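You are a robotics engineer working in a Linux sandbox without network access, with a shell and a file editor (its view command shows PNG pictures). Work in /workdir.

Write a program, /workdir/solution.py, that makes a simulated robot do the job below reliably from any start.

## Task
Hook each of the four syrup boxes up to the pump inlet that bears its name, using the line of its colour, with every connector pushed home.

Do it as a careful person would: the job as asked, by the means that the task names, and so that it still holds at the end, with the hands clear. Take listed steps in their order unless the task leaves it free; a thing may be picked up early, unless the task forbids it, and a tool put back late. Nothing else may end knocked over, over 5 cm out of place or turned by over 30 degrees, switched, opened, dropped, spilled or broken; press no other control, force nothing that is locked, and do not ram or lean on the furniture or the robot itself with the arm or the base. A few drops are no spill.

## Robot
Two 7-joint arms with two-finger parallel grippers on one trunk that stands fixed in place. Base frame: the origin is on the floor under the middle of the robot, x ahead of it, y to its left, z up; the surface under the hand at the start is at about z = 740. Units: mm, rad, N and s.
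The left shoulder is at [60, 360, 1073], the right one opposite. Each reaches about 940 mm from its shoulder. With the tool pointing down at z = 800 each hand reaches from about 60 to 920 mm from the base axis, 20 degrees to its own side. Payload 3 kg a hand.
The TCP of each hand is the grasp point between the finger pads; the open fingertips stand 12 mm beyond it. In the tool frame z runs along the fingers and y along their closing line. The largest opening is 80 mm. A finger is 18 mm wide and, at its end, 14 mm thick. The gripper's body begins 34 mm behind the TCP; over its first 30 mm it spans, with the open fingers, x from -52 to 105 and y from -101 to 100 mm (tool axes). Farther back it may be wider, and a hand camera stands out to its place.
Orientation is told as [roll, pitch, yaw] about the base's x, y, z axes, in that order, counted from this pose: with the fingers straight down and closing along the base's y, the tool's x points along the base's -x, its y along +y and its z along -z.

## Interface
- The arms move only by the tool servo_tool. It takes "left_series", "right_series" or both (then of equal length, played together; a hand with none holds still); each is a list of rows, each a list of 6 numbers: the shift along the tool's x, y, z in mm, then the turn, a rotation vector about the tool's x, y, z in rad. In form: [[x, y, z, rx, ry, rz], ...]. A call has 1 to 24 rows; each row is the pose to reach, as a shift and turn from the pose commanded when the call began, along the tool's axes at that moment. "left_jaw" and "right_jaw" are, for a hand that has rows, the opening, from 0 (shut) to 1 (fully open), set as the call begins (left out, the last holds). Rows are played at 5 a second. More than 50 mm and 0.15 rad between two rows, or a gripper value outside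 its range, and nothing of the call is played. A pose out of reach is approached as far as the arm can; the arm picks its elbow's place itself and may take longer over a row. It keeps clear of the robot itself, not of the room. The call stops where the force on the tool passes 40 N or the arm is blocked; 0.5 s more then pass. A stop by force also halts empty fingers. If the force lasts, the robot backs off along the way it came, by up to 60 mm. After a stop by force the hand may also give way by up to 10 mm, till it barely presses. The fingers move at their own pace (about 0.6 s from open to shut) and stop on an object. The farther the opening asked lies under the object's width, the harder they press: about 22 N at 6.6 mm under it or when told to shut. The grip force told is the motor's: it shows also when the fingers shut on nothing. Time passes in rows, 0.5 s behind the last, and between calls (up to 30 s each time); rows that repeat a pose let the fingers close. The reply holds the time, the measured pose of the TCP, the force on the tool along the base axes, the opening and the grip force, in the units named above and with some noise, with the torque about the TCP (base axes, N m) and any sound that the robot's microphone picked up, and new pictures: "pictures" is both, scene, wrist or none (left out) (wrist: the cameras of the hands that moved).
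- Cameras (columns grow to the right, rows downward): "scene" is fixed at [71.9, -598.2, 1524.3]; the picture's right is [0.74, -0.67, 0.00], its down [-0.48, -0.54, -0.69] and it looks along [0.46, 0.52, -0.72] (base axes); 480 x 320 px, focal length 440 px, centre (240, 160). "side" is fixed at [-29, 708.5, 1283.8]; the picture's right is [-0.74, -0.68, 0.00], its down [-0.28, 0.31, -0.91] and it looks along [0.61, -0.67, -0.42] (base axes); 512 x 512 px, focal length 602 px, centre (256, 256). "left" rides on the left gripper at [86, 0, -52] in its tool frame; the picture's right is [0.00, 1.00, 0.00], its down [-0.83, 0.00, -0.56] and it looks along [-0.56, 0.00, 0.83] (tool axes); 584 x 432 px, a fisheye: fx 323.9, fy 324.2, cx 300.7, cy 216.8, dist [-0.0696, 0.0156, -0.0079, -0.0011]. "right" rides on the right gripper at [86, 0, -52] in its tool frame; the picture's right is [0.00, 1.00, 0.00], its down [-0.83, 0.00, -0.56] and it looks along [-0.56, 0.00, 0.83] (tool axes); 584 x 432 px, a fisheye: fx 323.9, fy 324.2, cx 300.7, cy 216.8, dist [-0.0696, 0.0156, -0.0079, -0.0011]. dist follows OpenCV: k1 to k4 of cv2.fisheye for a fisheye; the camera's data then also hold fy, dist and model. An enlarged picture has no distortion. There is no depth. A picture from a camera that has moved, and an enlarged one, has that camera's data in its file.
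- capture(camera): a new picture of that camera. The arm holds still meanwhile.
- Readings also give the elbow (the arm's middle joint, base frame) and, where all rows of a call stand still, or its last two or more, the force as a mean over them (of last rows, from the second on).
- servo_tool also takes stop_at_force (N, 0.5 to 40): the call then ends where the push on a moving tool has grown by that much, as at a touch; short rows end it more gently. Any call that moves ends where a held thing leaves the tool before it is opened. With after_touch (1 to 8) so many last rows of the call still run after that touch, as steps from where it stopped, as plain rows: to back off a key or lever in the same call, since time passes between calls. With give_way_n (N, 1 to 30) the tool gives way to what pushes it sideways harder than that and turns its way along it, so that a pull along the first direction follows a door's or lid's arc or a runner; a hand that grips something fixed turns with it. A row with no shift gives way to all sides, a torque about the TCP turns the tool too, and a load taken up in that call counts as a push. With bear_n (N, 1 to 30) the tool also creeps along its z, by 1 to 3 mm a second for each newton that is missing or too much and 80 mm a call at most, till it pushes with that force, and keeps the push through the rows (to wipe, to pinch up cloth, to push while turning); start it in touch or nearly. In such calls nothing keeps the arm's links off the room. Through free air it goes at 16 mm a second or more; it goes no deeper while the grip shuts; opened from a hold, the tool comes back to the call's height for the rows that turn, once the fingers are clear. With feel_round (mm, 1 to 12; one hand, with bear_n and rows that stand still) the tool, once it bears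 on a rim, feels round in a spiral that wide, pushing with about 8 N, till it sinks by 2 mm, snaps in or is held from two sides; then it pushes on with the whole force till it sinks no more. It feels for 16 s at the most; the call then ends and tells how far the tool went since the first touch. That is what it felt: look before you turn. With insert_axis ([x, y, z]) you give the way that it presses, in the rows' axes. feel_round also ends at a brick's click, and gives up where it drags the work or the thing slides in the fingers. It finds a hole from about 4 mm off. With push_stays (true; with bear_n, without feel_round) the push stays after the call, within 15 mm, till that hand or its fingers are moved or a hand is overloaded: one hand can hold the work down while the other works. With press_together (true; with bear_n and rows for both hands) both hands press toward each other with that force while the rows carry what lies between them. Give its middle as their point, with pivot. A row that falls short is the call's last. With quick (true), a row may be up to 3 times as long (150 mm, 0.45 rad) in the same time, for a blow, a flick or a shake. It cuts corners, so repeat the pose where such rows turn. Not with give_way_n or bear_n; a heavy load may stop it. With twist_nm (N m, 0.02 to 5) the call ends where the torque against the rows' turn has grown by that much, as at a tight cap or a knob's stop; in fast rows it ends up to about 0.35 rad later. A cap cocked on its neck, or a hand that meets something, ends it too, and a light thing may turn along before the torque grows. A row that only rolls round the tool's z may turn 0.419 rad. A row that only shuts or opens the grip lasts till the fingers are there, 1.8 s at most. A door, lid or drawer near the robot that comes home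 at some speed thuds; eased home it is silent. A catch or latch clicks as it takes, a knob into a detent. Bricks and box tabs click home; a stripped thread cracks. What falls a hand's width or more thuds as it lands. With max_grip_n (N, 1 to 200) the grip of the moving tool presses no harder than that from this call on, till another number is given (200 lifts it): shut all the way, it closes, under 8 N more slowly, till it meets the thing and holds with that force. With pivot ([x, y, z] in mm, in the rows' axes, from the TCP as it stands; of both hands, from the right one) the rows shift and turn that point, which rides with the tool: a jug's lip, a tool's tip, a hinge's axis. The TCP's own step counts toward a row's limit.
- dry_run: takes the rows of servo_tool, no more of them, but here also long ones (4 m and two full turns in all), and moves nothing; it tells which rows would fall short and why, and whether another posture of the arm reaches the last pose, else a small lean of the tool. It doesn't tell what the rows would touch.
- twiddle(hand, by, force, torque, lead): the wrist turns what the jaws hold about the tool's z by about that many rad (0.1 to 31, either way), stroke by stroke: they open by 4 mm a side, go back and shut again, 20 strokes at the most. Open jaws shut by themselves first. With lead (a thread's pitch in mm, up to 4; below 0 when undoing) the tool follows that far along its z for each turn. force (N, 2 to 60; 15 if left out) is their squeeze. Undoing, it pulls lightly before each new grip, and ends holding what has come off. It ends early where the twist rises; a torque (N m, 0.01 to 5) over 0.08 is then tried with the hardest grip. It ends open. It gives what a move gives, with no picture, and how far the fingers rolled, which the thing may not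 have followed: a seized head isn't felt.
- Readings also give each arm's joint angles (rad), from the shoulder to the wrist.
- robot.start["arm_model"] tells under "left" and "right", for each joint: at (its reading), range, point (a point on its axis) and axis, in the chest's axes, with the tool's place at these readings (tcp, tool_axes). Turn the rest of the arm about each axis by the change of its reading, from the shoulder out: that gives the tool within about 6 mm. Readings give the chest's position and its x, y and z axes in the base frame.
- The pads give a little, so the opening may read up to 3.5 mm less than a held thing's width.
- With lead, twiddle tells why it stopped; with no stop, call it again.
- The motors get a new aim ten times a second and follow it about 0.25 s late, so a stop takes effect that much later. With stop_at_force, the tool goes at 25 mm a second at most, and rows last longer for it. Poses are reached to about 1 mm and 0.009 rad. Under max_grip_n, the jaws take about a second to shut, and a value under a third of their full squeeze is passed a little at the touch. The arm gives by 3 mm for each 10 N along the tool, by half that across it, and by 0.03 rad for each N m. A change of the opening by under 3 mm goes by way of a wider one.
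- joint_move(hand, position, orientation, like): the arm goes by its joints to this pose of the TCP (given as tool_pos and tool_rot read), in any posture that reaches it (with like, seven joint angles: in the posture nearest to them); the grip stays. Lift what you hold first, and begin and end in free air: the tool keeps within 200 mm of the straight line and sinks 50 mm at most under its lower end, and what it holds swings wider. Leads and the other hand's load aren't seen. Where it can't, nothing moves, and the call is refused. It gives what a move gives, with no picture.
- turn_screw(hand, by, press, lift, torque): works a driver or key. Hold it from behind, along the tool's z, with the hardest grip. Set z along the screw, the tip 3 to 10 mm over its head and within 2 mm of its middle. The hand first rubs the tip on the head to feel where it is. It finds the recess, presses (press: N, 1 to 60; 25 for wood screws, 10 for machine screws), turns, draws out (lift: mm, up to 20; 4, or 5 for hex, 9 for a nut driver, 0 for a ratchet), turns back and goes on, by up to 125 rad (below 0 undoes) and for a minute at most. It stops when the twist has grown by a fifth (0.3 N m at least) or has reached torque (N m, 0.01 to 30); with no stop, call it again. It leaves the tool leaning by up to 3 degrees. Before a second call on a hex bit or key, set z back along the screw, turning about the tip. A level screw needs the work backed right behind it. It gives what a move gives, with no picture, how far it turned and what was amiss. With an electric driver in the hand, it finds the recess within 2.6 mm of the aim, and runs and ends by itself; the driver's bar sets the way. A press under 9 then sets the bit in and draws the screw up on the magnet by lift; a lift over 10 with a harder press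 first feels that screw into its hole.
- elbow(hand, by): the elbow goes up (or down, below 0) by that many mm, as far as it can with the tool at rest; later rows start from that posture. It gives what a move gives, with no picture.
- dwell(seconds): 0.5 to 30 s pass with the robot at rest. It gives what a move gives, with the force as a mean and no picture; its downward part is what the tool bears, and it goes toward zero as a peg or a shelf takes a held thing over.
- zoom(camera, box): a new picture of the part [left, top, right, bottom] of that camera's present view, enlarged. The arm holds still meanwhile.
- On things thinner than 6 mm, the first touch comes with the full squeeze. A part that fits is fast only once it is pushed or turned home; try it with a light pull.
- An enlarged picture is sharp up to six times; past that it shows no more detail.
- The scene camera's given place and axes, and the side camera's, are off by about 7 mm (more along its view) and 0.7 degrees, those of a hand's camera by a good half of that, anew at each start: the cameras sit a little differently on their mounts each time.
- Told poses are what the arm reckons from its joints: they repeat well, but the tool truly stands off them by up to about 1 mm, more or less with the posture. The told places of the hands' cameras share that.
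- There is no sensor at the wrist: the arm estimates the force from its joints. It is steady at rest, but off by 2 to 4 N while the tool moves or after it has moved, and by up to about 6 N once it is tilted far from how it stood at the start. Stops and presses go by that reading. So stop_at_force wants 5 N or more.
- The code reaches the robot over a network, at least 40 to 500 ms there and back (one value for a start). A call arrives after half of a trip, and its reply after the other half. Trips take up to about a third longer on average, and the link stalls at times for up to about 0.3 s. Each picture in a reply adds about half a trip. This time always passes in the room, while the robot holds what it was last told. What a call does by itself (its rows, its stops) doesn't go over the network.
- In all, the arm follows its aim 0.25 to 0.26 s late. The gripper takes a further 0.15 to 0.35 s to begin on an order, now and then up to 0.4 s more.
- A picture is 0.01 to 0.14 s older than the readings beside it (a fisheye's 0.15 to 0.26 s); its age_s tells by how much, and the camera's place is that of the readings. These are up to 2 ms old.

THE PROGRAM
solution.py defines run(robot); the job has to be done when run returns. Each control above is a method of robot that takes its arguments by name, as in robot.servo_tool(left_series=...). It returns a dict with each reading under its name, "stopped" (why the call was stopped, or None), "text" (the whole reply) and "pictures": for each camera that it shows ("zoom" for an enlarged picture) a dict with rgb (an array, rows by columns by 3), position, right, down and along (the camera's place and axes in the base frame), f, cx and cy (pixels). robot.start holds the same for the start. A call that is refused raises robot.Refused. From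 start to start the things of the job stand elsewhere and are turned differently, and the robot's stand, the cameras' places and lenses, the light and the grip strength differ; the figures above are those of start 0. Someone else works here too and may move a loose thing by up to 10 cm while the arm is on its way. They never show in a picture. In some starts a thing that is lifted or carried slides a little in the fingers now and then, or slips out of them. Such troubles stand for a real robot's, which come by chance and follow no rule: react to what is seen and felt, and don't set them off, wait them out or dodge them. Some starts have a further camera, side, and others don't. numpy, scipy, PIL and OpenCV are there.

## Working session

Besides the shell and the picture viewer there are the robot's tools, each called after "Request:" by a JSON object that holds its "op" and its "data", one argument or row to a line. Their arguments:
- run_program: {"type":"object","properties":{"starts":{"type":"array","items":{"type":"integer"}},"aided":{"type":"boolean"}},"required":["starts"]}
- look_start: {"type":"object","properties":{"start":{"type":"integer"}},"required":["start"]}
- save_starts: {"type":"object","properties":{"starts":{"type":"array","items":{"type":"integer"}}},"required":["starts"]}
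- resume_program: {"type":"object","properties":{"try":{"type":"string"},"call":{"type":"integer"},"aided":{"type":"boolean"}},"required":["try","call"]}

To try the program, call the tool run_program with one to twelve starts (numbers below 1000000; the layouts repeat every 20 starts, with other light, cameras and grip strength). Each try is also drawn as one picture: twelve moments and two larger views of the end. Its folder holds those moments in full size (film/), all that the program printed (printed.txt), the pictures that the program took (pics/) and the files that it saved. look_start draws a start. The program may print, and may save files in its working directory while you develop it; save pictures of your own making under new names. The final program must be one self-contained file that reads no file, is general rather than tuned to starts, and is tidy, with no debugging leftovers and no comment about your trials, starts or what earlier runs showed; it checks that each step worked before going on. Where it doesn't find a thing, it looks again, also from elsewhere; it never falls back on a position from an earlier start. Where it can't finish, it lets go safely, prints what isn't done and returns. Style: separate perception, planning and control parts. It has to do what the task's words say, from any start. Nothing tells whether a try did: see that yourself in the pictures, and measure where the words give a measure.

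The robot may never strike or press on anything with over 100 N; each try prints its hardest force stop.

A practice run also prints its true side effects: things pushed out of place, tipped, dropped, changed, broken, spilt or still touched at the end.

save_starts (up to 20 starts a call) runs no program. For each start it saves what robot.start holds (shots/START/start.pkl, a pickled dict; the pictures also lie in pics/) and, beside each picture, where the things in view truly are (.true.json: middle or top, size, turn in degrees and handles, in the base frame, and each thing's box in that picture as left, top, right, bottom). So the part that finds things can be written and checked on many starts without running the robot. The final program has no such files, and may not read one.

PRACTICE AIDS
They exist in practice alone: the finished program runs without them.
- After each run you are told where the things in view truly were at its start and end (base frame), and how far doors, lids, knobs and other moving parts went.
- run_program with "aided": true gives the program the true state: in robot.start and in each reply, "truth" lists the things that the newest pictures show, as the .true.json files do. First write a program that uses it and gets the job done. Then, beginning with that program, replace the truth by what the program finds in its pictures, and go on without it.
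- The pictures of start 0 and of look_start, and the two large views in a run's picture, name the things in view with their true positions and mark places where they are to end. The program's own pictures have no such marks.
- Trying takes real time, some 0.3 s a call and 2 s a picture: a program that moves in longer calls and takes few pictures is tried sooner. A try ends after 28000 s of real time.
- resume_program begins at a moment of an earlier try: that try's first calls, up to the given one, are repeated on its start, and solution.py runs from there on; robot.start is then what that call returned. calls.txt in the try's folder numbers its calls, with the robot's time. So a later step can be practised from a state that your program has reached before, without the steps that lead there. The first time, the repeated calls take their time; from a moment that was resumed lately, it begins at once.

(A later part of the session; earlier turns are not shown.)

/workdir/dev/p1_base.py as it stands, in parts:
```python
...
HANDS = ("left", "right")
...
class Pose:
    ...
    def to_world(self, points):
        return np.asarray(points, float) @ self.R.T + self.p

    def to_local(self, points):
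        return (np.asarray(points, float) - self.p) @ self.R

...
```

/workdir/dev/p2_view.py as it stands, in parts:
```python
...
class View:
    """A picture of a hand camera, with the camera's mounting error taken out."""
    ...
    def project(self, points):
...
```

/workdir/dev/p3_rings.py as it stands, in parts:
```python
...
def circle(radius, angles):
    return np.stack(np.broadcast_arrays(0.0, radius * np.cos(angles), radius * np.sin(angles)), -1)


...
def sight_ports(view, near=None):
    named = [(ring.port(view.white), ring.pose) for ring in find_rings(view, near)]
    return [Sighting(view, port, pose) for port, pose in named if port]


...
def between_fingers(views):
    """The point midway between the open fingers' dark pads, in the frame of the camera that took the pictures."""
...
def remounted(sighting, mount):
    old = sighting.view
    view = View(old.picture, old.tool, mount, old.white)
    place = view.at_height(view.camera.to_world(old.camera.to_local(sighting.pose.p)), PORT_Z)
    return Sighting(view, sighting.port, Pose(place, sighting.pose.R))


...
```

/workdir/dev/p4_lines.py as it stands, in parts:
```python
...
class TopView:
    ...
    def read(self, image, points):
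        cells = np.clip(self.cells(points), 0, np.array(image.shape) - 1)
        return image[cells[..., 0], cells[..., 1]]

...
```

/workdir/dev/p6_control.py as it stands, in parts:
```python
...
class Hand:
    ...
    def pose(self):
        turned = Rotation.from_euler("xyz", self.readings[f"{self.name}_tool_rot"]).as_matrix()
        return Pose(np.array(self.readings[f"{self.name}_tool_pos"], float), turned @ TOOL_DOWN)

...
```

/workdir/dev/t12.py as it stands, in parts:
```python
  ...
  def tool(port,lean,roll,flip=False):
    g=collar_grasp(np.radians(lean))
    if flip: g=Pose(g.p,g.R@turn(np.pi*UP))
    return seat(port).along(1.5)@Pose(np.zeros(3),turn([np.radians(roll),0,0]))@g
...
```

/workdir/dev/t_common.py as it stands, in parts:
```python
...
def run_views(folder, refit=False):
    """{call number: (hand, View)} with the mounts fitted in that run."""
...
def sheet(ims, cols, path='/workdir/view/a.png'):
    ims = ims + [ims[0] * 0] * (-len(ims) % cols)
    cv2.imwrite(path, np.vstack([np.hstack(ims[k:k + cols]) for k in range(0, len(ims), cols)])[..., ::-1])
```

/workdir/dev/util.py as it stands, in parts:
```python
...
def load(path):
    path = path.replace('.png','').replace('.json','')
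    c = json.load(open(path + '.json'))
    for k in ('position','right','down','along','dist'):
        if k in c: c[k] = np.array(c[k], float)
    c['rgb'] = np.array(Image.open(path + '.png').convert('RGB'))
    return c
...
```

```bash
cd /workdir && ls runs | grep 015 && cat > dev/tr.sh <<'EOF'
#!/bin/sh
# tr.sh folder : condensed story of a run
grep -E "SETBACK|^ *[0-9]+ (gap|choose|find_box|ports|real)|STOP" /workdir/runs/$1/trace.txt | sed -e 's/stopped in row/row/; s/: the force on the tool changed by as much as was asked//' | cut -c1-${2:-210}
EOF
chmod +x dev/tr.sh; grep -E "SETBACK|^ *[0-9]+ (gap|choose|find_box|ports|real)" runs/015_start24/trace.txt | cut -c1-230
```

```text
015_start20
015_start21
015_start22
015_start24
015_start31
015_start37
 24 ports pump:green P(534.5 -57.0 790.0 y-0.0 p0.0 r0); pump:brown P(534.4 2.9 790.0 y-0.0 p0.0 r0); pump:red P(534.9 62.8 790.0 y-0.2 p0.0 r0); pump:orange P(534.8 122.6 790.0 y0.0 p0.0 r0); box:green P(523.7 250.7 790.0 y-3.8 p
 36 choose  -> [right Plug(pump:orange Connector(orange P(232.7 223.8 751.0 y81.0 p0.0 r0)) P(-29.3 0.0 5.8 y180.0 p-27.0 r180) 0.00)]
 39 hover SETBACK the right hand can't get down to the orange connector
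 39 take_by_collar SETBACK the right hand can't get down to the orange connector
 39 plug SETBACK the right hand can't get down to the orange connector
 49 find_box box:brown P(460.5 -312.8 790.0 y1.9 p0.0 r0) -> P(459.7 -312.8 790.0 y2.0 p0.0 r0)
 54 find_box box:orange P(524.9 -180.8 790.0 y3.5 p0.0 r0) -> P(525.0 -180.7 790.0 y3.9 p0.0 r0)
 58 choose  -> [left Shift(pump:orange Connector(orange P(233.7 227.8 751.0 y72.0 p0.0 r0)) P(0.0 -8.7 15.2 y90.0 p30.0 r180) P(0.0 -8.7 15.2 y90.0 p30.0 r180) P(233.7 199.8 751.0 y69.9 p0.0 r0))]
 82 choose  -> [right Plug(pump:orange Connector(orange P(233.7 197.8 751.0 y69.0 p0.0 r0)) P(-28.8 0.0 5.6 y180.0 p-23.0 r180) 0.00)]
107 gap  -> 1.41
115 choose  -> [right Shift(pump:green Connector(green P(449.7 -217.0 751.0 y-96.0 p0.0 r0)) P(-1.0 -5.9 16.4 y-100.0 p-20.0 r180) P(-0.0 -6.0 16.4 y-90.0 p-20.0 r180) P(351.7 -91.0 751.0 y-124.7 p0.0 r0))]
143 shift SETBACK the right hand has no way to go
150 choose  -> [left Shift(pump:brown Connector(brown P(396.7 412.0 751.0 y93.0 p0.0 r0)) P(-0.0 3.0 17.2 y90.0 p-10.0 r180) P(-0.0 3.0 17.2 y90.0 p-10.0 r180) P(396.7 272.0 751.0 y95.5 p0.0 r0))]
173 choose  -> [left Plug(pump:brown Connector(brown P(387.7 284.0 751.0 y108.0 p0.0 r0)) P(-28.8 0.0 5.6 y180.0 p-23.0 r180) 0.00)]
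204 plug SETBACK the connector didn't click home
214 choose  -> [left Plug(pump:brown Connector(brown P(316.0 388.1 751.0 y117.0 p0.0 r0)) P(-28.8 0.0 5.6 y180.0 p-23.0 r180) 0.00)]
241 plug SETBACK the connector didn't click home
251 choose  -> [left Plug(pump:brown Connector(brown P(295.0 394.0 751.0 y114.0 p0.0 r0)) P(-29.3 0.0 5.8 y180.0 p-27.0 r180) 0.00)]
278 plug SETBACK the connector didn't click home
288 choose  -> [left Plug(pump:brown Connector(brown P(323.1 412.0 751.0 y96.0 p0.0 r0)) P(-29.3 0.0 5.8 y180.0 p-27.0 r180) 0.00)]
306 take_by_collar SETBACK the fingers missed the brown connector's collar
306 plug SETBACK the fingers missed the brown connector's collar
314 choose  -> [right Shift(pump:green Connector(green P(449.1 -236.0 751.0 y-78.0 p0.0 r0)) P(-2.8 -7.7 15.5 y-110.0 p-28.0 r180) P(-0.0 -8.2 15.5 y-90.0 p-28.0 r180) P(393.1 -152.0 751.0 y-90.3 p0.0 r0))]
335 choose  -> [right Shift(pump:green Connector(green P(403.1 -169.0 751.0 y-114.0 p0.0 r0)) P(-0.0 -3.0 17.2 y-90.0 p-10.0 r180) P(-0.0 -3.0 17.2 y-90.0 p-10.0 r180) P(389.1 -197.0 751.0 y-114.2 p0.0 r0))]
356 choose  -> [right Plug(pump:green Connector(green P(390.1 -197.0 751.0 y-108.0 p0.0 r0)) P(-28.8 0.0 5.6 y180.0 p-23.0 r180) 0.00)]
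383 gap  -> 1.04
389 choose  -> [left Shift(pump:brown Connector(brown P(321.3 413.1 751.0 y81.0 p0.0 r0)) P(0.0 -3.0 17.2 y90.0 p10.0 r180) P(0.0 -3.0 17.2 y90.0 p10.0 r180) P(349.3 469.1 751.0 y78.2 p0.0 r0))]
410 choose  -> [left Shift(pump:brown Connector(brown P(351.3 469.1 751.0 y72.0 p0.0 r0)) P(-0.0 -0.0 17.5 y90.0 p0.0 r180) P(-0.0 -0.0 17.5 y90.0 p0.0 r180) P(365.3 273.1 751.0 y50.1 p0.0 r0))]
432 choose  -> [left Shift(pump:brown Connector(brown P(364.3 287.1 751.0 y-30.0 p0.0 r0)) P(-0.0 -3.0 17.2 y-90.0 p-10.0 r180) P(-0.0 -3.0 17.2 y-90.0 p-10.0 r180) P(420.3 175.1 751.0 y-38.5 p0.0 r0))]
456 choose  -> [left Plug(pump:brown Connector(brown P(424.3 179.1 751.0 y-78.0 p0.0 r0)) P(-29.7 0.0 5.9 y180.0 p-31.0 r180) 0.00)]
478 plug SETBACK the port is not where it was
488 choose  -> [left Plug(pump:brown Connector(brown P(384.3 135.1 751.0 y-90.0 p0.0 r0)) P(-29.7 0.0 5.9 y180.0 p-31.0 r180) 0.00)]
514 gap  -> 1.58
527 find_box box:red P(459.2 386.1 790.0 y-0.8 p0.0 r0) -> P(457.2 385.7 790.0 y-0.9 p0.0 r0)
533 choose  -> [right Shift(pump:red Connector(red P(286.4 -230.9 751.0 y-105.0 p0.0 r0)) P(0.0 6.0 16.4 y-90.0 p20.0 r180) P(0.0 6.0 16.4 y-90.0 p20.0 r180) P(356.4 -202.9 751.0 y-89.5 p0.0 r0))]
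565 choose  -> [right Plug(pump:red Connector(red P(356.4 -202.9 751.0 y-84.0 p0.0 r0)) P(-28.8 0.0 5.6 y180.0 p-23.0 r180) 0.00)]
589 gap  -> 1.71
600 choose  -> [right Plug(box:orange Connector(orange P(341.4 -336.8 751.0 y-78.0 p0.0 r0)) P(-28.8 0.0 5.6 y180.0 p-23.0 r180) -0.61)]
623 gap  -> 0.94
634 choose  -> [right Shift(box:brown Connector(brown P(363.4 -110.8 751.0 y-81.0 p0.0 r0)) P(-0.0 -0.0 17.5 y-90.0 p0.0 r180) P(-0.0 -0.0 17.5 y-90.0 p0.0 r180) P(279.4 -138.8 751.0 y-96.2 p0.0 r0))]
692 choose  -> [right Shift(box:brown Connector(brown P(277.4 -137.8 751.0 y-105.0 p0.0 r0)) P(-0.0 -0.0 17.5 y-90.0 p0.0 r180) P(-0.0 -0.0 17.5 y-90.0 p0.0 r180) P(291.4 -151.8 751.0 y-101.7 p0.0 r0))]
718 choose  -> [right Plug(box:brown Connector(brown P(291.4 -151.8 751.0 y-102.0 p0.0 r0)) P(-28.8 0.0 5.6 y180.0 p-23.0 r180) -0.70)]
721 hover SETBACK the right hand can't get down to the brown connector
721 take_by_collar SETBACK the right hand can't get down to the brown connector
721 plug SETBACK the right hand can't get down to the brown connector
753 choose  -> [right Shift(box:brown Connector(brown P(291.4 -151.8 751.0 y-102.0 p0.0 r0)) P(-0.0 -0.0 17.5 y-90.0 p0.0 r180) P(-0.0 -0.0 17.5 y-90.0 p0.0 r180) P(305.4 -165.8 751.0 y-98.9 p0.0 r0))]
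779 choose  -> [right Plug(box:brown Connector(brown P(306.4 -165.8 751.0 y-96.0 p0.0 r0)) P(-28.8 0.0 5.6 y180.0 p-23.0 r180) -0.70)]
805 gap  -> 0.96
815 choose  -> [None None]
826 find_box box:brown P(461.1 -313.2 789.8 y1.9 p0.0 r0) -> P(460.3 -312.5 789.8 y1.7 p0.0 r0)
829 choose  -> [None None]
840 find_box box:orange P(525.2 -180.7 789.7 y3.9 p0.0 r0) -> P(525.6 -180.8 789.7 y4.6 p0.0 r0)
843 choose  -> [None None]
854 find_box box:brown P(460.3 -312.5 789.8 y1.7 p0.0 r0) -> P(459.8 -312.8 789.8 y1.4 p0.0 r0)
859 find_box box:orange P(525.6 -180.8 789.7 y4.6 p0.0 r0) -> P(525.4 -180.9 789.7 y4.2 p0.0 r0)
862 choose  -> [None None]
869 real 2645 s, cpu 71 s
```

View /workdir/runs/015_start24/film.png

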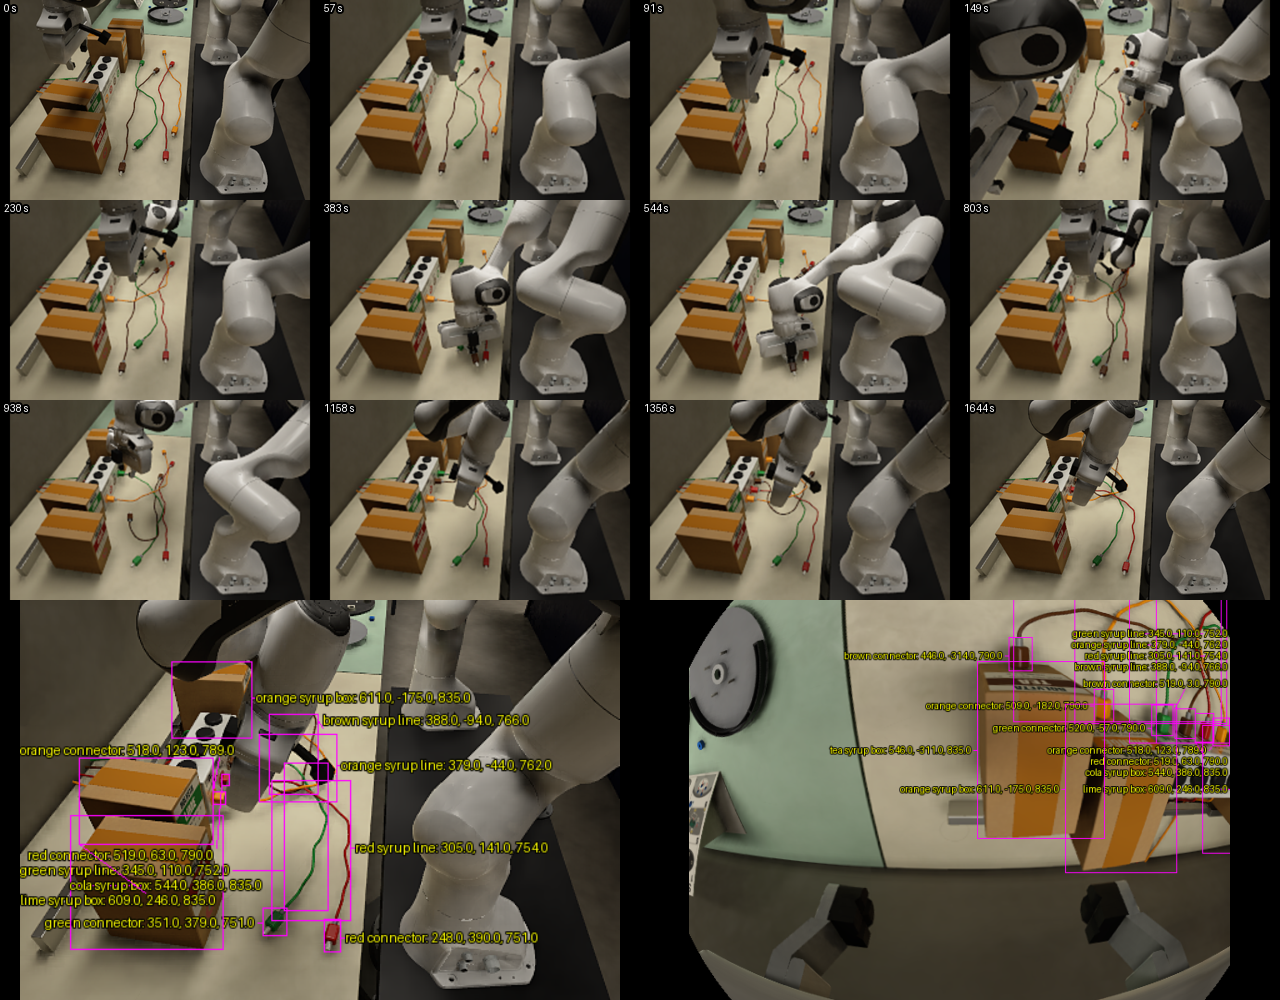

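```bash
cd /workdir && awk '$1>=805 && $1<=845' runs/015_start24/trace.txt | cut -c1-260
```

```text
805   zoom {'camera': 'right', 'box': [252, 25, 357, 130]} TRUE brown [ 446. -314.  790.] y-178
805 gap  -> 0.96
805 plug  -> None
806   servo l t1566 n2  p [ 374.7  306.8 1015.2] r [ -3.  -22.1   0. ] F [ 0.7 -0.6 -4.3] w 80.1  
807   servo l t1566 n2  p [ 374.9  306.9 1016.8] r [ -3.  -22.6   0. ] F [-0.9 -1.5 -2.8] w 80.1  
808   servo l t1567 n4 {'stop_at_force': 15.0} p [ 375.7  306.9 1015.6] r [ -3.  -22.6   0. ] F [ 1.2 -1.4 -2.6] w 80.1  
809   servo l t1568 n4 {'stop_at_force': 15.0} p [ 377.   306.3 1015.7] r [ -3.  -22.6   0. ] F [ 0.   0.1 -1.7] w 80.1  
810   servo l t1569 n8 {'left_jaw': 1.0} p [ 377.   306.3 1015.7] r [ -3.  -22.6   0. ] F [-0.8 -0.2 -2.2] w 80.1  
811   servo r t1570 n1  p [ 514.2 -312.9 1059.9] r [-0.1  7.9  1. ] F [ 0.  -0.3 -1.4] w 79.6  
812   joint r t1573 n0 {'hand': 'right'} p [ 338.4 -267.  1126.8] r [ 0.1  8.  -0.1] F [ 2.5  0.2 -0.3] w 79.6  
813   servo r t1574 n4 {'right_jaw': 1.0} p [ 338.5 -267.  1126.6] r [ 0.   8.1 -0.1] F [ 1.5 -0.2 -1.5] w 79.6  
814   capture {'camera': 'left'} 
815   capture {'camera': 'right'} 
815 scene  -> Scene()
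815 choose  -> [None None]
816   servo l t1576 n2  p [ 376.9  306.4 1017.3] r [ -3.  -22.6   0. ] F [-1.1 -1.6 -0.9] w 80.1  
817   servo l t1578 n2  p [ 376.8  306.5 1018.3] r [ -3.  -22.6   0. ] F [-2.1 -0.9 -1.7] w 80.1  
818   servo l t1578 n4 {'stop_at_force': 15.0} p [ 377.8  306.5 1018.5] r [ -3.  -22.6   0. ] F [-2.9  0.  -2.1] w 80.1  
819   servo l t1579 n4 {'stop_at_force': 15.0} p [ 378.9  306.7 1017.2] r [ -3.  -22.5   0. ] F [-1.8 -0.2 -0.7] w 80.1  
820   servo l t1580 n8 {'left_jaw': 1.0} p [ 379.9  305.9 1017.2] r [ -3.  -22.5   0. ] F [-1.5 -0.9 -1.4] w 80.1  
821   joint r t1582 n0 {'hand': 'right'} p [ 483.6 -166.1 1126.3] r [ 0.   7.9 -0.2] F [-0.4 -0.7  0.9] w 79.6  
822   servo r t1584 n4 {'right_jaw': 1.0} p [ 483.1 -167.4 1126.7] r [0.1 7.8 0.3] F [ 0.8 -0.8 -0.3] w 79.6  
823   capture {'camera': 'left'} 
824   capture {'camera': 'right'} 
825   servo r t1587 n11 {'right_jaw': 1.0} p [ 305.1 -296.6 1010.3] r [ -0.2 -10.8   0.8] F [-0.1  0.2  0.8] w 79.6  
826   capture {'camera': 'right'} 
826 find_box box:brown P(461.1 -313.2 789.8 y1.9 p0.0 r0) -> P(460.3 -312.5 789.8 y1.7 p0.0 r0)
827   servo r t1589 n2  p [ 304.7 -296.2 1059.5] r [  0.  -10.7   0.8] F [ 0.6 -0.6 -0.5] w 79.6  
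828   joint r t1591 n0 {'hand': 'right'} p [ 338.6 -266.7 1126.9] r [0.  8.1 0.1] F [-0.4  0.3  0.3] w 79.6  
829   servo r t1592 n4 {'right_jaw': 1.0} p [ 338.3 -266.7 1126.9] r [0.  8.1 0.1] F [ 0.2 -0.3 -0.6] w 79.6  
829 scene  -> Scene()
829 choose  -> [None None]
830   servo l t1594 n2  p [ 379.9  305.6 1018.7] r [ -3.  -22.6   0. ] F [-0.7 -0.4 -1.8] w 80.1  
831   servo l t1595 n2  p [ 379.8  305.5 1020.2] r [ -3.4 -23.1   0.2] F [-1.3 -1.1 -2.6] w 80.1  
832   servo l t1596 n4 {'stop_at_force': 15.0} p [ 381.   305.7 1020. ] r [ -3.5 -23.1   0.2] F [-1.3 -0.6 -2.9] w 80.1  
833   servo l t1597 n4 {'stop_at_force': 15.0} p [ 382.   305.7 1019. ] r [ -3.4 -23.1   0.2] F [-1.5 -2.4 -1.4] w 80.1  
834   servo l t1598 n8 {'left_jaw': 1.0} p [ 381.9  305.7 1019.1] r [ -3.4 -23.1   0.2] F [-0.5 -3.2 -1.7] w 80.1  
835   joint r t1599 n0 {'hand': 'right'} p [ 413.6 -397.4 1126.1] r [ 0.3  8.3 -0.2] F [ 0.1  0.  -0.2] w 79.6  
836   servo r t1601 n4 {'right_jaw': 1.0} p [ 412.9 -396.  1127.3] r [-0.2  7.6  0.3] F [-0.3 -1.2 -0.3] w 79.6  
837   capture {'camera': 'left'} 
838   capture {'camera': 'right'} 
839   servo r t1604 n10 {'right_jaw': 1.0} p [ 341.6 -188.   990.3] r [ -0.3 -13.8   2. ] F [-0.5  0.2 -0.8] w 79.6  
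840   capture {'camera': 'right'} 
840 find_box box:orange P(525.2 -180.7 789.7 y3.9 p0.0 r0) -> P(525.6 -180.8 789.7 y4.6 p0.0 r0)
841   servo r t1606 n2  p [ 341.4 -187.6 1059.8] r [ -0.2 -13.8   2. ] F [-1.2  0.1 -1.7] w 79.6  
842   joint r t1608 n0 {'hand': 'right'} p [ 339. -267. 1126.] r [0.  7.8 0.2] F [ 0.3  1.9 -2.8] w 79.6  
843   servo r t1609 n4 {'right_jaw': 1.0} p [ 337.5 -266.3 1127.5] r [-0.1  8.3 -0.3] F [ 1.4 -0.5 -0.5] w 79.6  
843 scene  -> Scene()
843 choose  -> [None None]
844   servo l t1611 n2  p [ 382.4  306.2 1020.1] r [ -3.4 -23.2   0.2] F [-0.9 -1.  -1.5] w 80.1  
845   servo l t1612 n1  p [ 382.4  305.9 1021.2] r [ -3.5 -23.2   0.2] F [-1.5 -1.  -2.7] w 80.1  
```

```bash
cd /workdir && awk '$1>=168 && $1<=206' runs/015_start24/trace.txt | cut -c1-220
```

```text
168   servo l t300 n4 {'left_jaw': 1.0} p [ 337.6  332.4 1125.8] r [-0.1  7.9  0.1] F [-1.2 -1.9 -1.5] w 80.1  
169   capture {'camera': 'left'} 
170   capture {'camera': 'right'} 
170 scene  -> Scene(green 455 -230 y-93; green 362 308 y60; brown 357 -176 y-102; brown 388 284 y108; red 254 345 y96; red 287 -231 y-105; orange 345 -343 y-72)
171   joint r t304 n0 {'hand': 'right'} p [ 416.2 -620.1 1137.7] r [ 0.   0.2 -0.1] F [ 0.7 -1.2  1.5] w 80.1  
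172   servo r t305 n4 {'right_jaw': 1.0} p [ 416.3 -619.9 1137.9] r [-0.1  0.1 -0.1] F [0.8 0.  1.5] w 80.1  
173   dry left every row is in reach
173 choose  -> [left Plug(pump:brown Connector(brown P(387.7 284.0 751.0 y108.0 p0.0 r0)) P(-28.8 0.0 5.6 y180.0 p-23.0 r180) 0.00)]
174   servo l t310 n21 {'left_jaw': 1.0} p [365.6 350.3 987.6] r [  0.   14.5 107.8] F [ 0.2 -0.8 -0.5] w 80.1  
175   zoom {'camera': 'left', 'box': [219, 22, 381, 184]} TRUE brown [387. 287. 751.] y106
175 find_again  -> Connector(brown P(386.3 284.9 751.0 y105.6 p0.0 r0))
176   dry left every row is in reach
177   servo l t313 n6  p [394.  257.7 985.4] r [  0.3 -22.8 105.6] F [-1.1 -0.7 -1.1] w 80.1  
178   servo l t320 n7 {'stop_at_force': 15.0} p [394.9 256.5 836.7] r [  0.1 -22.8 105.7] F [-0.4 -0.9  0.9] w 80.1  
179   zoom {'camera': 'left', 'box': [214, 100, 390, 276]} TRUE brown [387. 287. 751.] y106
179 hover  -> P(386.4 284.6 751.0 y105.7 p-0.0 r-0)
180   servo l t324 n2 {'stop_at_force': 12.0, 'left_jaw': 0.28} p [395.1 252.7 786.7] r [ -0.2 -23.1 105.5] F [ 1.5 -0.1 -0.6] w 21.6  
181   servo l t325 n2 {'stop_at_force': 12.0} p [396.7 251.4 778.2] r [ -0.2 -23.1 106. ] F [ 1.3 -0.1 -2.9] w 21.6  
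182   servo l t326 n1 {'stop_at_force': 12.0} p [394.7 252.5 779.1] r [ -0.2 -23.1 105.5] F [ 0.3 -0.8 -0.8] w 21.6  
183   servo l t326 n1 {'stop_at_force': 12.0} p [396.  252.3 778.8] r [  0.4 -23.2 105.8] F [ 0.2 -0.4 -0.2] w 21.6  
184   servo l t328 n3 {'stop_at_force': 8.0} p [395.1 252.  756.3] r [ -0.1 -22.7 106. ] F [-1.2 -0.3 -1.5] w 21.6  
185   servo l t330 n3 {'left_jaw': 0.19} p [395.2 252.  756.4] r [ -0.1 -22.7 105.7] F [0.2 0.1 0. ] w 14.5  
186   servo l t331 n5 {'stop_at_force': 8.0} p [393.9 257.8 756.2] r [ -0.1 -22.6 105.7] F [-1.8  0.3 -1.3] w 14.5  
187   servo l t333 n3 {'left_jaw': 0.0} p [393.9 257.8 756.2] r [ -0.1 -22.6 105.7] F [-2.5  0.3 -0.8] w 8.8  
187 take_by_collar  -> P(-28.8 0.0 5.2 y180.0 p-23.0 r180)
188   dry left every row is in reach
189   servo l t349 n20 {'stop_at_force': 15.0} p [434.4   3.4 864.7] r [  0.2 -22.9  -0.3] F [-2.8  0.6  0.3] w 8.8  
190   servo l t350 n4 {'stop_at_force': 15.0} p [434.3   2.3 865.3] r [ -0.2 -22.9   0.2] F [-1.6 -1.7 -1.7] w 8.8  
191   zoom {'camera': 'left', 'box': [232, 198, 371, 337]} TRUE brown [469.   4. 860.] y5
191 push_home P(520.1 3.0 789.8 y-0.1 p0.0 r0) tool P(491.3 3.1 795.0 y179.9 p-23.0 r180)
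192   servo l t354 n2 {'stop_at_force': 12.0} p [465.9   3.3 794.7] r [ -0.2 -22.9   0.2] F [-2.  -0.8 -0.5] w 8.8  
193   servo l t355 n1 {'stop_at_force': 12.0} p [471.6   3.  795.4] r [  0.3 -23.1  -0.5] F [-2.8 -1.3 -2.9] w 8.8  
194   servo l t356 n1 {'stop_at_force': 12.0} p [471.7   2.8 795.4] r [  0.4 -23.1  -0.4] F [-9.3  0.2 -1.5] w 8.8  
195   servo l t357 n1 {'stop_at_force': 12.0} p [471.7   2.6 794.3] r [ -0.1 -23.    0.3] F [-13.2  -1.6  -0.6] w 8.8  
196   servo l t362 n3 {'bear_n': 13.0, 'feel_round': 8.0} p [481.4   1.1 797. ] r [ -0.1 -22.4  -0.5] F [-1.1 -1.9 -3.4] w 8.8  STOP stopped in row 3 (left hand): it sank and bears again, or is held from two sides; the c
197   servo l t365 n9  p [465.3   1.2 797. ] r [ -0.1 -22.4  -0.4] F [ 1.4 -0.8 -2.4] w 8.8  
198   dry left every row is in reach
199   servo l t383 n20 {'stop_at_force': 15.0} p [298.3 355.2 796.9] r [  0.2 -22.8 112.1] F [-0.7 -2.7 -2. ] w 8.8  
200   servo l t386 n2 {'stop_at_force': 15.0} p [329.3 355.7 766.3] r [ -0.2 -23.1 112.6] F [ 0.5  1.4 -2.4] w 8.8  
201   servo l t388 n7 {'stop_at_force': 7.0} p [329.8 355.4 758. ] r [ -0.2 -23.3 112.6] F [-0.4  0.   1.7] w 8.8  
202   servo l t390 n3 {'left_jaw': 0.28} p [329.7 355.3 757.2] r [ -0.2 -23.2 112.6] F [ 0.  -0.2 -0.6] w 21.8  
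203   servo l t392 n5 {'stop_at_force': 15.0} p [330.5 351.1 786.4] r [ -0.2 -23.2 112.6] F [-1.1  0.5 -2.8] w 21.8  
204   servo l t394 n5  p [330.9 350.5 985.7] r [ -0.3 -23.  112.5] F [-1.3  0.4 -0.7] w 21.8  
204 plug SETBACK the connector didn't click home
205   servo l t395 n2  p [ 330.9  351.  1059.8] r [ -0.3 -23.1 112.6] F [ 0.4  0.  -0.8] w 21.8  
206   joint l t398 n0 {'hand': 'left'} p [ 337.8  333.4 1126.4] r [-0.2  8.   0. ] F [-0.1 -0.3 -2. ] w 21.8  
```

```bash
cd /workdir && cat dev/ins.py | head -40; cd dev; python3 ins.py 015_start24 015_start21 015_start22 015_start37 015_start20 015_start31 2>&1 | cut -c1-230
```

```text
import sys,re,numpy as np
for f in sys.argv[1:]:
    L=open(f'/workdir/runs/{f}/trace.txt').read().split('\n')
    for i,l in enumerate(L):
        m=re.match(r' *(\d+) push_home P\((\S+) (\S+) (\S+) y(\S+) p\S+ r(\S+)\) tool P\((\S+) (\S+) (\S+) y\S+ p(\S+) ',l)
        if not m: continue
        home=np.array([float(m[k]) for k in (7,8,9)]); y=np.radians(float(m[5])); R=np.array([[np.cos(y),np.sin(y),0],[-np.sin(y),np.cos(y),0],[0,0,1]])
        out=[]; on=False; t0=0
        for k in L[i+1:i+16]:
            mm=re.search(r'servo \w t(\d+) .* p \[([^\]]*)\] r \[[^\]]*\] F \[([^\]]*)\] w (\S+)',k)
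            if 'gap' in k or 'SETBACK' in k: out.append(k[4:40].strip()); break
            if not mm: continue
            if 'bear_n' in k: on=True
            if '_jaw' in k: on=False
            if on: out.append('%s%ds(%s)%s'%('B' if 'bear_n' in k else 'c',int(mm[1])-t0,' '.join('%.1f'%x for x in R@(np.array(mm[2].split(),float)-home)),'*'+re.search(r'HEARD (\S+)',k)[1] if 'HEARD' in k else ''))
            t0=int(mm[1])
        print(f[-2:],m[1],'y%.0f r%s l%.0f'%(float(m[3]),m[6],-float(m[10])),' '.join(out))
24 98 y123 r0 l23 B13s(-1.3 -0.1 -3.8)*snap gap  -> 1.41
24 191 y3 r0 l23 B5s(-9.9 -2.0 2.0) c3s(-26.0 -1.9 2.0) c18s(-193.6 351.8 1.9) c3s(-162.6 352.3 -28.7) c2s(-162.1 352.0 -37.0) plug SETBACK the connector didn't cl
24 230 y3 r0 l23 B6s(-9.1 0.8 1.8) c3s(-26.2 1.0 1.8) c16s(-190.3 311.0 1.1) c5s(-175.3 346.3 -29.0) c2s(-175.3 346.0 -37.7) plug SETBACK the connector didn't cl
24 267 y3 r0 l27 B6s(-11.5 2.0 2.1) c3s(-26.3 2.1 2.4) c17s(-188.7 363.0 2.7) c4s(-159.0 364.5 -29.3) c1s(-158.5 364.5 -37.7) plug SETBACK the connector didn't cl
24 374 y-57 r0 l23 B3s(-4.9 0.0 0.2) c4s(-0.9 -0.2 -0.1)*snap gap  -> 1.04
24 503 y3 r0 l31 B14s(-3.2 -0.4 2.3)*snap gap  -> 1.58
24 581 y64 r0 l23 B14s(-1.8 2.1 -2.5)*snap gap  -> 1.71
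24 615 y-182 r-35 l19 B11s(-1.0 0.5 3.1)*snap gap  -> 0.94
24 795 y-314 r-40 l17 B4s(-5.1 -0.1 -0.3) c2s(-2.7 -0.1 0.0) c3s(-1.1 -0.2 0.0)*snap gap  -> 0.96
21 50 y113 r0 l23 B4s(-4.9 -0.1 -1.8) c4s(-4.7 0.0 -2.6) c4s(-4.4 0.2 -3.0) c4s(-3.9 0.5 -3.2) c3s(-18.0 -0.3 -2.2) c19s(-120.3 -385.7 -29.3) c3s(-120.4 -386.1 -35.6)
21 90 y113 r0 l23 B12s(-1.8 -1.1 -1.2)*snap gap  -> 2.28
21 168 y53 r0 l15 B4s(-6.0 0.7 -0.6) c4s(-5.0 0.6 -1.0) c4s(-2.2 0.6 -0.6)*snap gap  -> 1.07
21 225 y-7 r0 l23 B4s(-5.1 0.6 -0.1) c4s(-0.8 0.2 -0.6)*snap gap  -> 1.62
21 280 y173 r0 l23 B16s(-1.7 2.4 1.5)*snap gap  -> 2.32
21 351 y-260 r25 l17 B4s(-5.7 -1.3 -0.3) c3s(-4.1 -1.6 -1.3)*snap gap  -> 1.91
21 386 y-109 r0 l27 B4s(-4.4 0.4 -0.8) c4s(-0.6 0.7 -0.7)*snap gap  -> 1.20
21 620 y299 r0 l19 B4s(-6.9 0.1 0.4) c4s(-2.5 0.3 0.2)*snap gap  -> 0.97
21 651 y439 r-10 l23 B4s(-7.0 0.2 -0.2) c4s(-3.0 0.5 -0.2)*snap gap  -> 1.39
21 785 y53 r0 l23 B4s(-6.5 0.0 -1.5) c4s(-5.6 0.0 -1.7) c4s(-3.0 0.0 -2.6)*snap gap  -> 1.28
21 973 y113 r0 l23 B14s(-1.9 -0.8 -2.2)*snap gap  -> 2.24
22 47 y-151 r-25 l28 B17s(-7.8 2.0 5.4) c3s(-5.9 0.6 2.8) c4s(-4.3 -0.7 1.8) c3s(-3.8 0.4 2.9) c3s(-25.8 0.1 3.2) c12s(-121.9 -192.6 3.9) c1s(-121.5 -191.1 0.4) c5s(-121.5 -191.3 -36.2) plug SETBACK the connector didn't cl
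22 86 y-151 r-15 l30 B13s(-3.5 -5.9 -0.3) c3s(0.3 -5.8 -0.3)*snap gap  -> -0.43
22 119 y-97 r0 l31 B14s(-3.8 2.3 -2.6)*snap gap  -> 1.15
22 154 y23 r0 l23 B4s(-3.4 -0.8 0.2) c3s(-1.1 -0.9 -0.1) c2s(-1.1 -0.9 0.2) c2s(0.8 -0.8 0.1)*snap gap  -> 0.33
22 188 y-31 r0 l23 B18s(-12.9 5.6 2.5) c1s(-22.7 5.7 4.4) c20s(-147.5 -344.6 -30.1) c2s(-147.7 -344.3 -37.6) plug SETBACK the connector didn't cl
22 224 y-30 r0 l23 B18s(-9.5 2.4 -6.1) c2s(-23.5 2.7 -4.8) c19s(-137.7 -335.5 -29.5) c2s(-137.8 -335.5 -39.0) plug SETBACK the connector didn't cl
22 261 y-31 r0 l27 B17s(-10.5 5.3 -1.1) c2s(-23.1 5.8 1.3) c20s(-152.2 -349.9 -29.1) c2s(-153.0 -350.2 -38.2) plug SETBACK the connector didn't cl
22 339 y-30 r0 l27 B18s(-12.2 5.6 -4.0) c2s(-23.3 9.1 -1.7) c19s(-139.9 -340.3 -28.4) c3s(-140.4 -340.1 -36.8) plug SETBACK the connector didn't cl
22 439 y-30 r0 l31 B17s(-13.2 6.1 -2.9) c2s(-23.2 6.9 -2.1) c21s(-156.9 -370.8 -28.9) c2s(-156.9 -370.9 -37.7) plug SETBACK the connector didn't cl
22 477 y-31 r0 l31 B18s(-11.1 5.4 -3.5) c2s(-24.0 5.4 -2.3) c19s(-137.8 -336.7 -28.2) c2s(-137.5 -336.8 -38.8) plug SETBACK the connector didn't cl
22 514 y-31 r0 l27 B17s(-12.6 5.8 2.5) c2s(-22.8 5.5 3.8) c22s(-150.9 -386.0 -29.2) c2s(-151.3 -386.3 -39.0) plug SETBACK the connector didn't cl
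22 581 y-409 r25 l17 plug SETBACK the right hand was stop
22 615 y-409 r25 l14 B16s(-10.0 -3.9 -4.6) c2s(-25.5 -3.7 -4.4) c7s(-114.7 -54.1 -29.6) c2s(-115.0 -54.5 -36.7) plug SETBACK the connector didn't cl
22 654 y-409 r25 l14 B14s(-7.4 -5.3 -1.3) c4s(-3.4 -5.6 -0.9)*snap gap  -> None
22 864 y161 r0 l23 B3s(-3.5 -0.1 0.3) c4s(0.1 0.1 -0.4)*snap gap  -> 0.63
22 933 y297 r0 l23 B4s(-3.2 0.1 -0.3) c3s(-0.4 0.2 -1.3)*snap gap  -> 1.46
22 970 y-30 r0 l19 B14s(-7.2 -5.4 1.5) c3s(-6.1 -4.9 0.8) c4s(-2.4 -4.7 0.3)*snap gap  -> 1.57
37 50 y53 r0 l23 B4s(-4.6 -0.2 -0.2) c3s(-3.5 -0.1 -0.4) c3s(-1.2 -0.1 -0.4)*snap gap  -> 0.93
37 85 y113 r0 l27 B19s(-2.0 -1.9 -5.0) c3s(-1.8 -1.4 -5.3) c3s(-1.9 -0.9 -5.7) c3s(-1.5 -0.6 -6.0)*snap gap  -> 0.76
37 151 y-7 r0 l15 B11s(-1.5 1.2 0.5)*snap gap  -> 1.31
37 229 y174 r0 l27 B5s(-3.8 0.2 0.1) c3s(-0.7 0.1 0.4)*snap gap  -> 1.33
37 262 y-128 r-20 l22 B4s(-4.3 0.2 -0.5) c3s(-1.9 -0.1 -0.5)*snap gap  -> 1.06
37 314 y-273 r-25 l21 B4s(-5.1 0.3 -0.2) c3s(-4.9 0.2 -0.2) c4s(-0.8 0.1 -0.1)*snap gap  -> 1.58
37 539 y451 r-25 l21 B4s(-1.8 1.0 0.1) c2s(-1.3 1.1 0.2) c3s(0.7 1.3 0.3)*snap gap  -> -0.33
20 76 y-109 r-40 l20 B4s(-4.5 0.9 -0.2) c2s(-3.3 0.7 -0.2) c3s(-0.6 1.1 0.0)*snap gap  -> 1.40
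20 111 y74 r0 l31 B13s(-1.5 -2.0 -1.0)*snap gap  -> 0.69
20 165 y12 r0 l23 B16s(2.8 1.5 -0.2)*snap gap  -> -1.98
20 198 y-46 r0 l23 B4s(-4.6 -0.6 -0.3) c4s(-0.6 -1.1 -0.6)*snap gap  -> 0.70
20 234 y-212 r0 l23 B12s(1.8 -1.8 -3.2)*snap gap  -> -0.85
20 264 y-366 r0 l27 B4s(2.0 0.5 -0.2) c2s(2.2 0.2 0.0) c2s(3.9 0.3 -0.3)*snap
20 368 y171 r0 l23 B12s(-2.1 -1.9 -1.1)*snap gap  -> 1.83
20 398 y358 r0 l23 B4s(-5.2 0.1 0.0) c4s(-1.3 -0.1 -0.1)*snap gap  -> 1.29
31 49 y63 r0 l23 B3s(-4.4 1.0 -1.0) c3s(-1.4 1.4 -1.7)*snap gap  -> 1.38
31 82 y124 r0 l23 B14s(-0.2 -2.0 1.0)*snap gap  -> 0.03
31 137 y4 r0 l23 B9s(-2.6 -0.5 -0.1) c3s(-0.9 -0.5 -0.4)*snap gap  -> 0.22
31 191 y-57 r0 l23 B12s(-2.9 -1.2 0.4)*snap gap  -> 1.92
31 225 y382 r0 l23 B3s(-5.2 0.1 -0.5) c2s(-5.0 0.1 -0.8) c4s(-1.2 0.3 -0.7)*snap gap  -> 0.66
31 280 y259 r0 l23 B3s(-5.1 -0.0 -0.1) c4s(-1.0 -0.0 -0.5)*snap gap  -> 0.67
31 353 y-326 r0 l23 B4s(-5.2 -0.2 -1.0) c4s(-1.5 -0.1 -1.0)*snap gap  -> 1.33
31 384 y-192 r0 l23 B3s(-6.0 -0.3 -1.1) c4s(-2.0 -0.2 -1.3)*snap gap  -> 1.89
```

```bash
cd /workdir && grep -h "fit_mount" runs/015_*/trace.txt | cut -c1-150; cat > dev/t36.py <<'EOF'
exec(open('/workdir/dev/t_common.py').read())
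np.set_printoptions(precision=2)
for f in sys.argv[1:]:
    V = run_views(f); cal = pickle.load(open(f'/workdir/runs/{f}/log.pkl','rb'))[2]
    for h in HANDS:
        vs = [View(v.picture, v.tool, np.zeros(6), v.white) for k,(hh,v) in sorted(V.items())[:8] if hh==h]
        mid = between_fingers(vs)
        print(f, h, 'mount', cal[h][0][:3], np.degrees(cal[h][0][3:]), 'between', vs[0].tool.to_local(vs[0].camera.to_world(mid)), [len(sight_ports(v)) for v in vs])
EOF
cd dev; python3 t36.py 015_start22 015_start21 015_start24 015_start20 015_start31 015_start37
```

```text
 13 fit_mount  -> [-3.3  0.3  1.  -0.  -0.  -0. ]
 24 fit_mount  -> [ 9.2  0.  -4.2  0.   0.  -0. ]
 13 fit_mount  -> [-0.3 -1.1 -3.1 -0.   0.  -0. ]
 24 fit_mount  -> [ 8.6  0.  -2.5  0.  -0.   0. ]
 13 fit_mount  -> [-1.  -2.   4.9 -0.   0.   0. ]
 24 fit_mount  -> [ 3.5  4.8 -9.8  0.  -0.   0. ]
 13 fit_mount  -> [-5.1  0.5  7.9  0.   0.  -0. ]
 24 fit_mount  -> [-0.9 -4.   1.4 -0.  -0.   0. ]
 13 fit_mount  -> [-4.2  0.8 13.4 -0.   0.  -0. ]
 24 fit_mount  -> [-0.6  0.9 -0.4 -0.  -0.   0. ]
 13 fit_mount  -> [-1.6  1.3  6.6  0.  -0.   0. ]
 24 fit_mount  -> [ 3.   2.9 -3.7 -0.  -0.   0. ]
015_start22 left mount [-1.02 -2.03  4.88] [-0.25  0.15  0.16] between [-9.    2.11  1.  ] [7, 7, 7, 6]
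015_start22 right mount [ 3.53  4.79 -9.8 ] [ 1.14 -0.08  0.49] between [-9.   -2.99  1.  ] [7, 5, 7, 7]
015_start21 left mount [-0.33 -1.14 -3.14] [-0.18  0.12 -0.28] between [-9.    0.48  1.  ] [6, 6, 8, 6]
015_start21 right mount [ 8.56  0.   -2.49] [ 0.54 -0.02  0.28] between [-9.    0.97  1.  ] [5, 3, 6, 5]
015_start24 left mount [-5.05  0.51  7.89] [ 0.1   0.15 -0.06] between [-9.   -0.54  1.  ] [6, 6, 7, 5]
015_start24 right mount [-0.85 -3.96  1.42] [-0.17 -0.27  0.09] between [-9.    3.97  1.  ] [5, 4, 7, 6]
015_start20 left mount [-3.26  0.3   1.04] [-0.41 -0.11 -0.15] between [-9.   -0.92  1.  ] [6, 8, 8, 6]
015_start20 right mount [ 9.23  0.03 -4.21] [ 0.03  0.38 -0.08] between [-9.   -0.12  1.  ] [5, 8, 8, 6]
015_start31 left mount [-4.24  0.76 13.45] [-0.07  0.06 -0.16] between [-9.   -1.05  1.  ] [8, 7, 8, 6]
015_start31 right mount [-0.6   0.91 -0.36] [-0.01 -0.37  0.08] between [-9.   -0.77  1.  ] [6, 6, 7, 6]
015_start37 left mount [-1.65  1.25  6.57] [ 0.66 -0.14  0.03] between [-9.   -0.61  1.  ] [6, 6, 7, 5]
015_start37 right mount [ 3.04  2.95 -3.71] [-0.23 -0.19  0.22] between [-9.   -2.77  1.  ] [5, 4, 6, 5]
```

```bash
cd /workdir/dev && cat > t37.py <<'EOF'
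exec(open('/workdir/dev/t_common.py').read())
np.set_printoptions(precision=2)
f='015_start22'; h='right'
V = run_views(f); cal = pickle.load(open(f'/workdir/runs/{f}/log.pkl','rb'))[2]
vs = [View(v.picture, v.tool, np.zeros(6), v.white) for k,(hh,v) in sorted(V.items())[:8] if hh==h]
S = sum((sight_ports(v) for v in vs), [])
for s in S: print(vs.index(s.view), s.port, s.pose.p, remounted(s, cal[h][0]).pose.p)
ims=[]
for v in vs:
    im = (255*(v.rgb/255)**0.6).astype(np.uint8).copy()
    for side in (-1,1):
        for z in (-4,6):
            u = v.project(v.tool.to_world([-9, side*40, z])); cv2.circle(im, tuple(np.rint(u).astype(int)), 1, (255,0,0), -1)
    ims.append(im[216:])
sheet(ims, 2)
EOF
python3 t37.py; grep -n " ports " ../runs/015_start22/trace.txt | cut -c1-600
```

```text
0 Port(kind='pump', colour='brown') [580.91 -93.22 790.  ] [584.5 -95.2 790. ]
0 Port(kind='pump', colour='red') [580.98 -34.16 790.  ] [584.13 -35.96 790.  ]
0 Port(kind='box', colour='brown') [ 569.79 -411.24  790.  ] [ 575.46 -420.43  790.  ]
0 Port(kind='pump', colour='orange') [580.64  25.17 790.  ] [583.34  23.19 790.  ]
0 Port(kind='pump', colour='green') [ 581.05 -152.38  790.  ] [ 585.1 -154.9  790. ]
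0 Port(kind='box', colour='orange') [ 530.61 -241.44  790.  ] [ 534.1  -245.19  790.  ]
0 Port(kind='box', colour='green') [549.13 162.42 790.  ] [550.69 158.76 790.  ]
1 Port(kind='pump', colour='brown') [574.82 -98.   789.99] [585.36 -93.41 790.  ]
1 Port(kind='box', colour='brown') [ 563.47 -412.33  789.98] [ 573.55 -419.89  790.  ]
1 Port(kind='pump', colour='red') [574.72 -39.29 789.99] [585.2  -33.48 790.  ]
1 Port(kind='pump', colour='orange') [574.77  19.59 789.99] [585.19  26.28 790.  ]
1 Port(kind='box', colour='orange') [ 525.   -244.39  789.99] [ 532.75 -244.1   790.  ]
2 Port(kind='pump', colour='red') [580.02 -33.68 789.98] [584.56 -33.6  790.  ]
2 Port(kind='pump', colour='brown') [580.22 -91.92 789.98] [585.2  -93.38 790.  ]
2 Port(kind='pump', colour='orange') [579.58  24.51 789.98] [583.68  25.64 790.  ]
2 Port(kind='box', colour='brown') [ 569.94 -405.4   789.98] [ 576.66 -423.81  790.  ]
2 Port(kind='box', colour='orange') [ 530.69 -237.88  789.98] [ 534.4 -244.6  790. ]
2 Port(kind='box', colour='green') [548.09 159.31 789.99] [550.66 161.38 790.  ]
2 Port(kind='pump', colour='green') [ 580.47 -150.14  789.98] [ 585.88 -153.65  790.  ]
3 Port(kind='pump', colour='red') [582.83 -32.91 789.98] [586.08 -33.43 790.  ]
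3 Port(kind='pump', colour='brown') [583.03 -91.11 789.99] [586.49 -93.41 790.  ]
3 Port(kind='pump', colour='orange') [582.41  25.39 789.98] [585.47  26.26 790.  ]
3 Port(kind='box', colour='brown') [ 573.06 -405.68  789.99] [ 577.3  -424.58  790.  ]
3 Port(kind='box', colour='orange') [ 533.69 -237.29  789.99] [ 536.39 -245.75  790.  ]
3 Port(kind='pump', colour='green') [ 583.52 -149.4   789.99] [ 587.19 -153.88  790.  ]
3 Port(kind='box', colour='brown') [ 721.88 -652.81  790.02] [ 733.06 -690.35  790.  ]
27: 24 ports pump:green P(583.5 -154.9 790.0 y0.1 p0.0 r0); pump:brown P(584.1 -95.0 790.0 y0.3 p0.0 r0); pump:red P(584.0 -35.6 790.0 y0.3 p0.0 r0); pump:orange P(583.6 24.0 790.0 y0.3 p0.0 r0); box:green P(551.4 161.4 790.0 y2.2 p0.0 r0); box:brown P(576.1 -422.1 790.0 y-33.6 p0.0 r0); box:red P(553.9 299.4 790.0 y6.6 p0.0 r0); box:orange P(533.4 -244.6 790.0 y-12.4 p0.0 r0)
```

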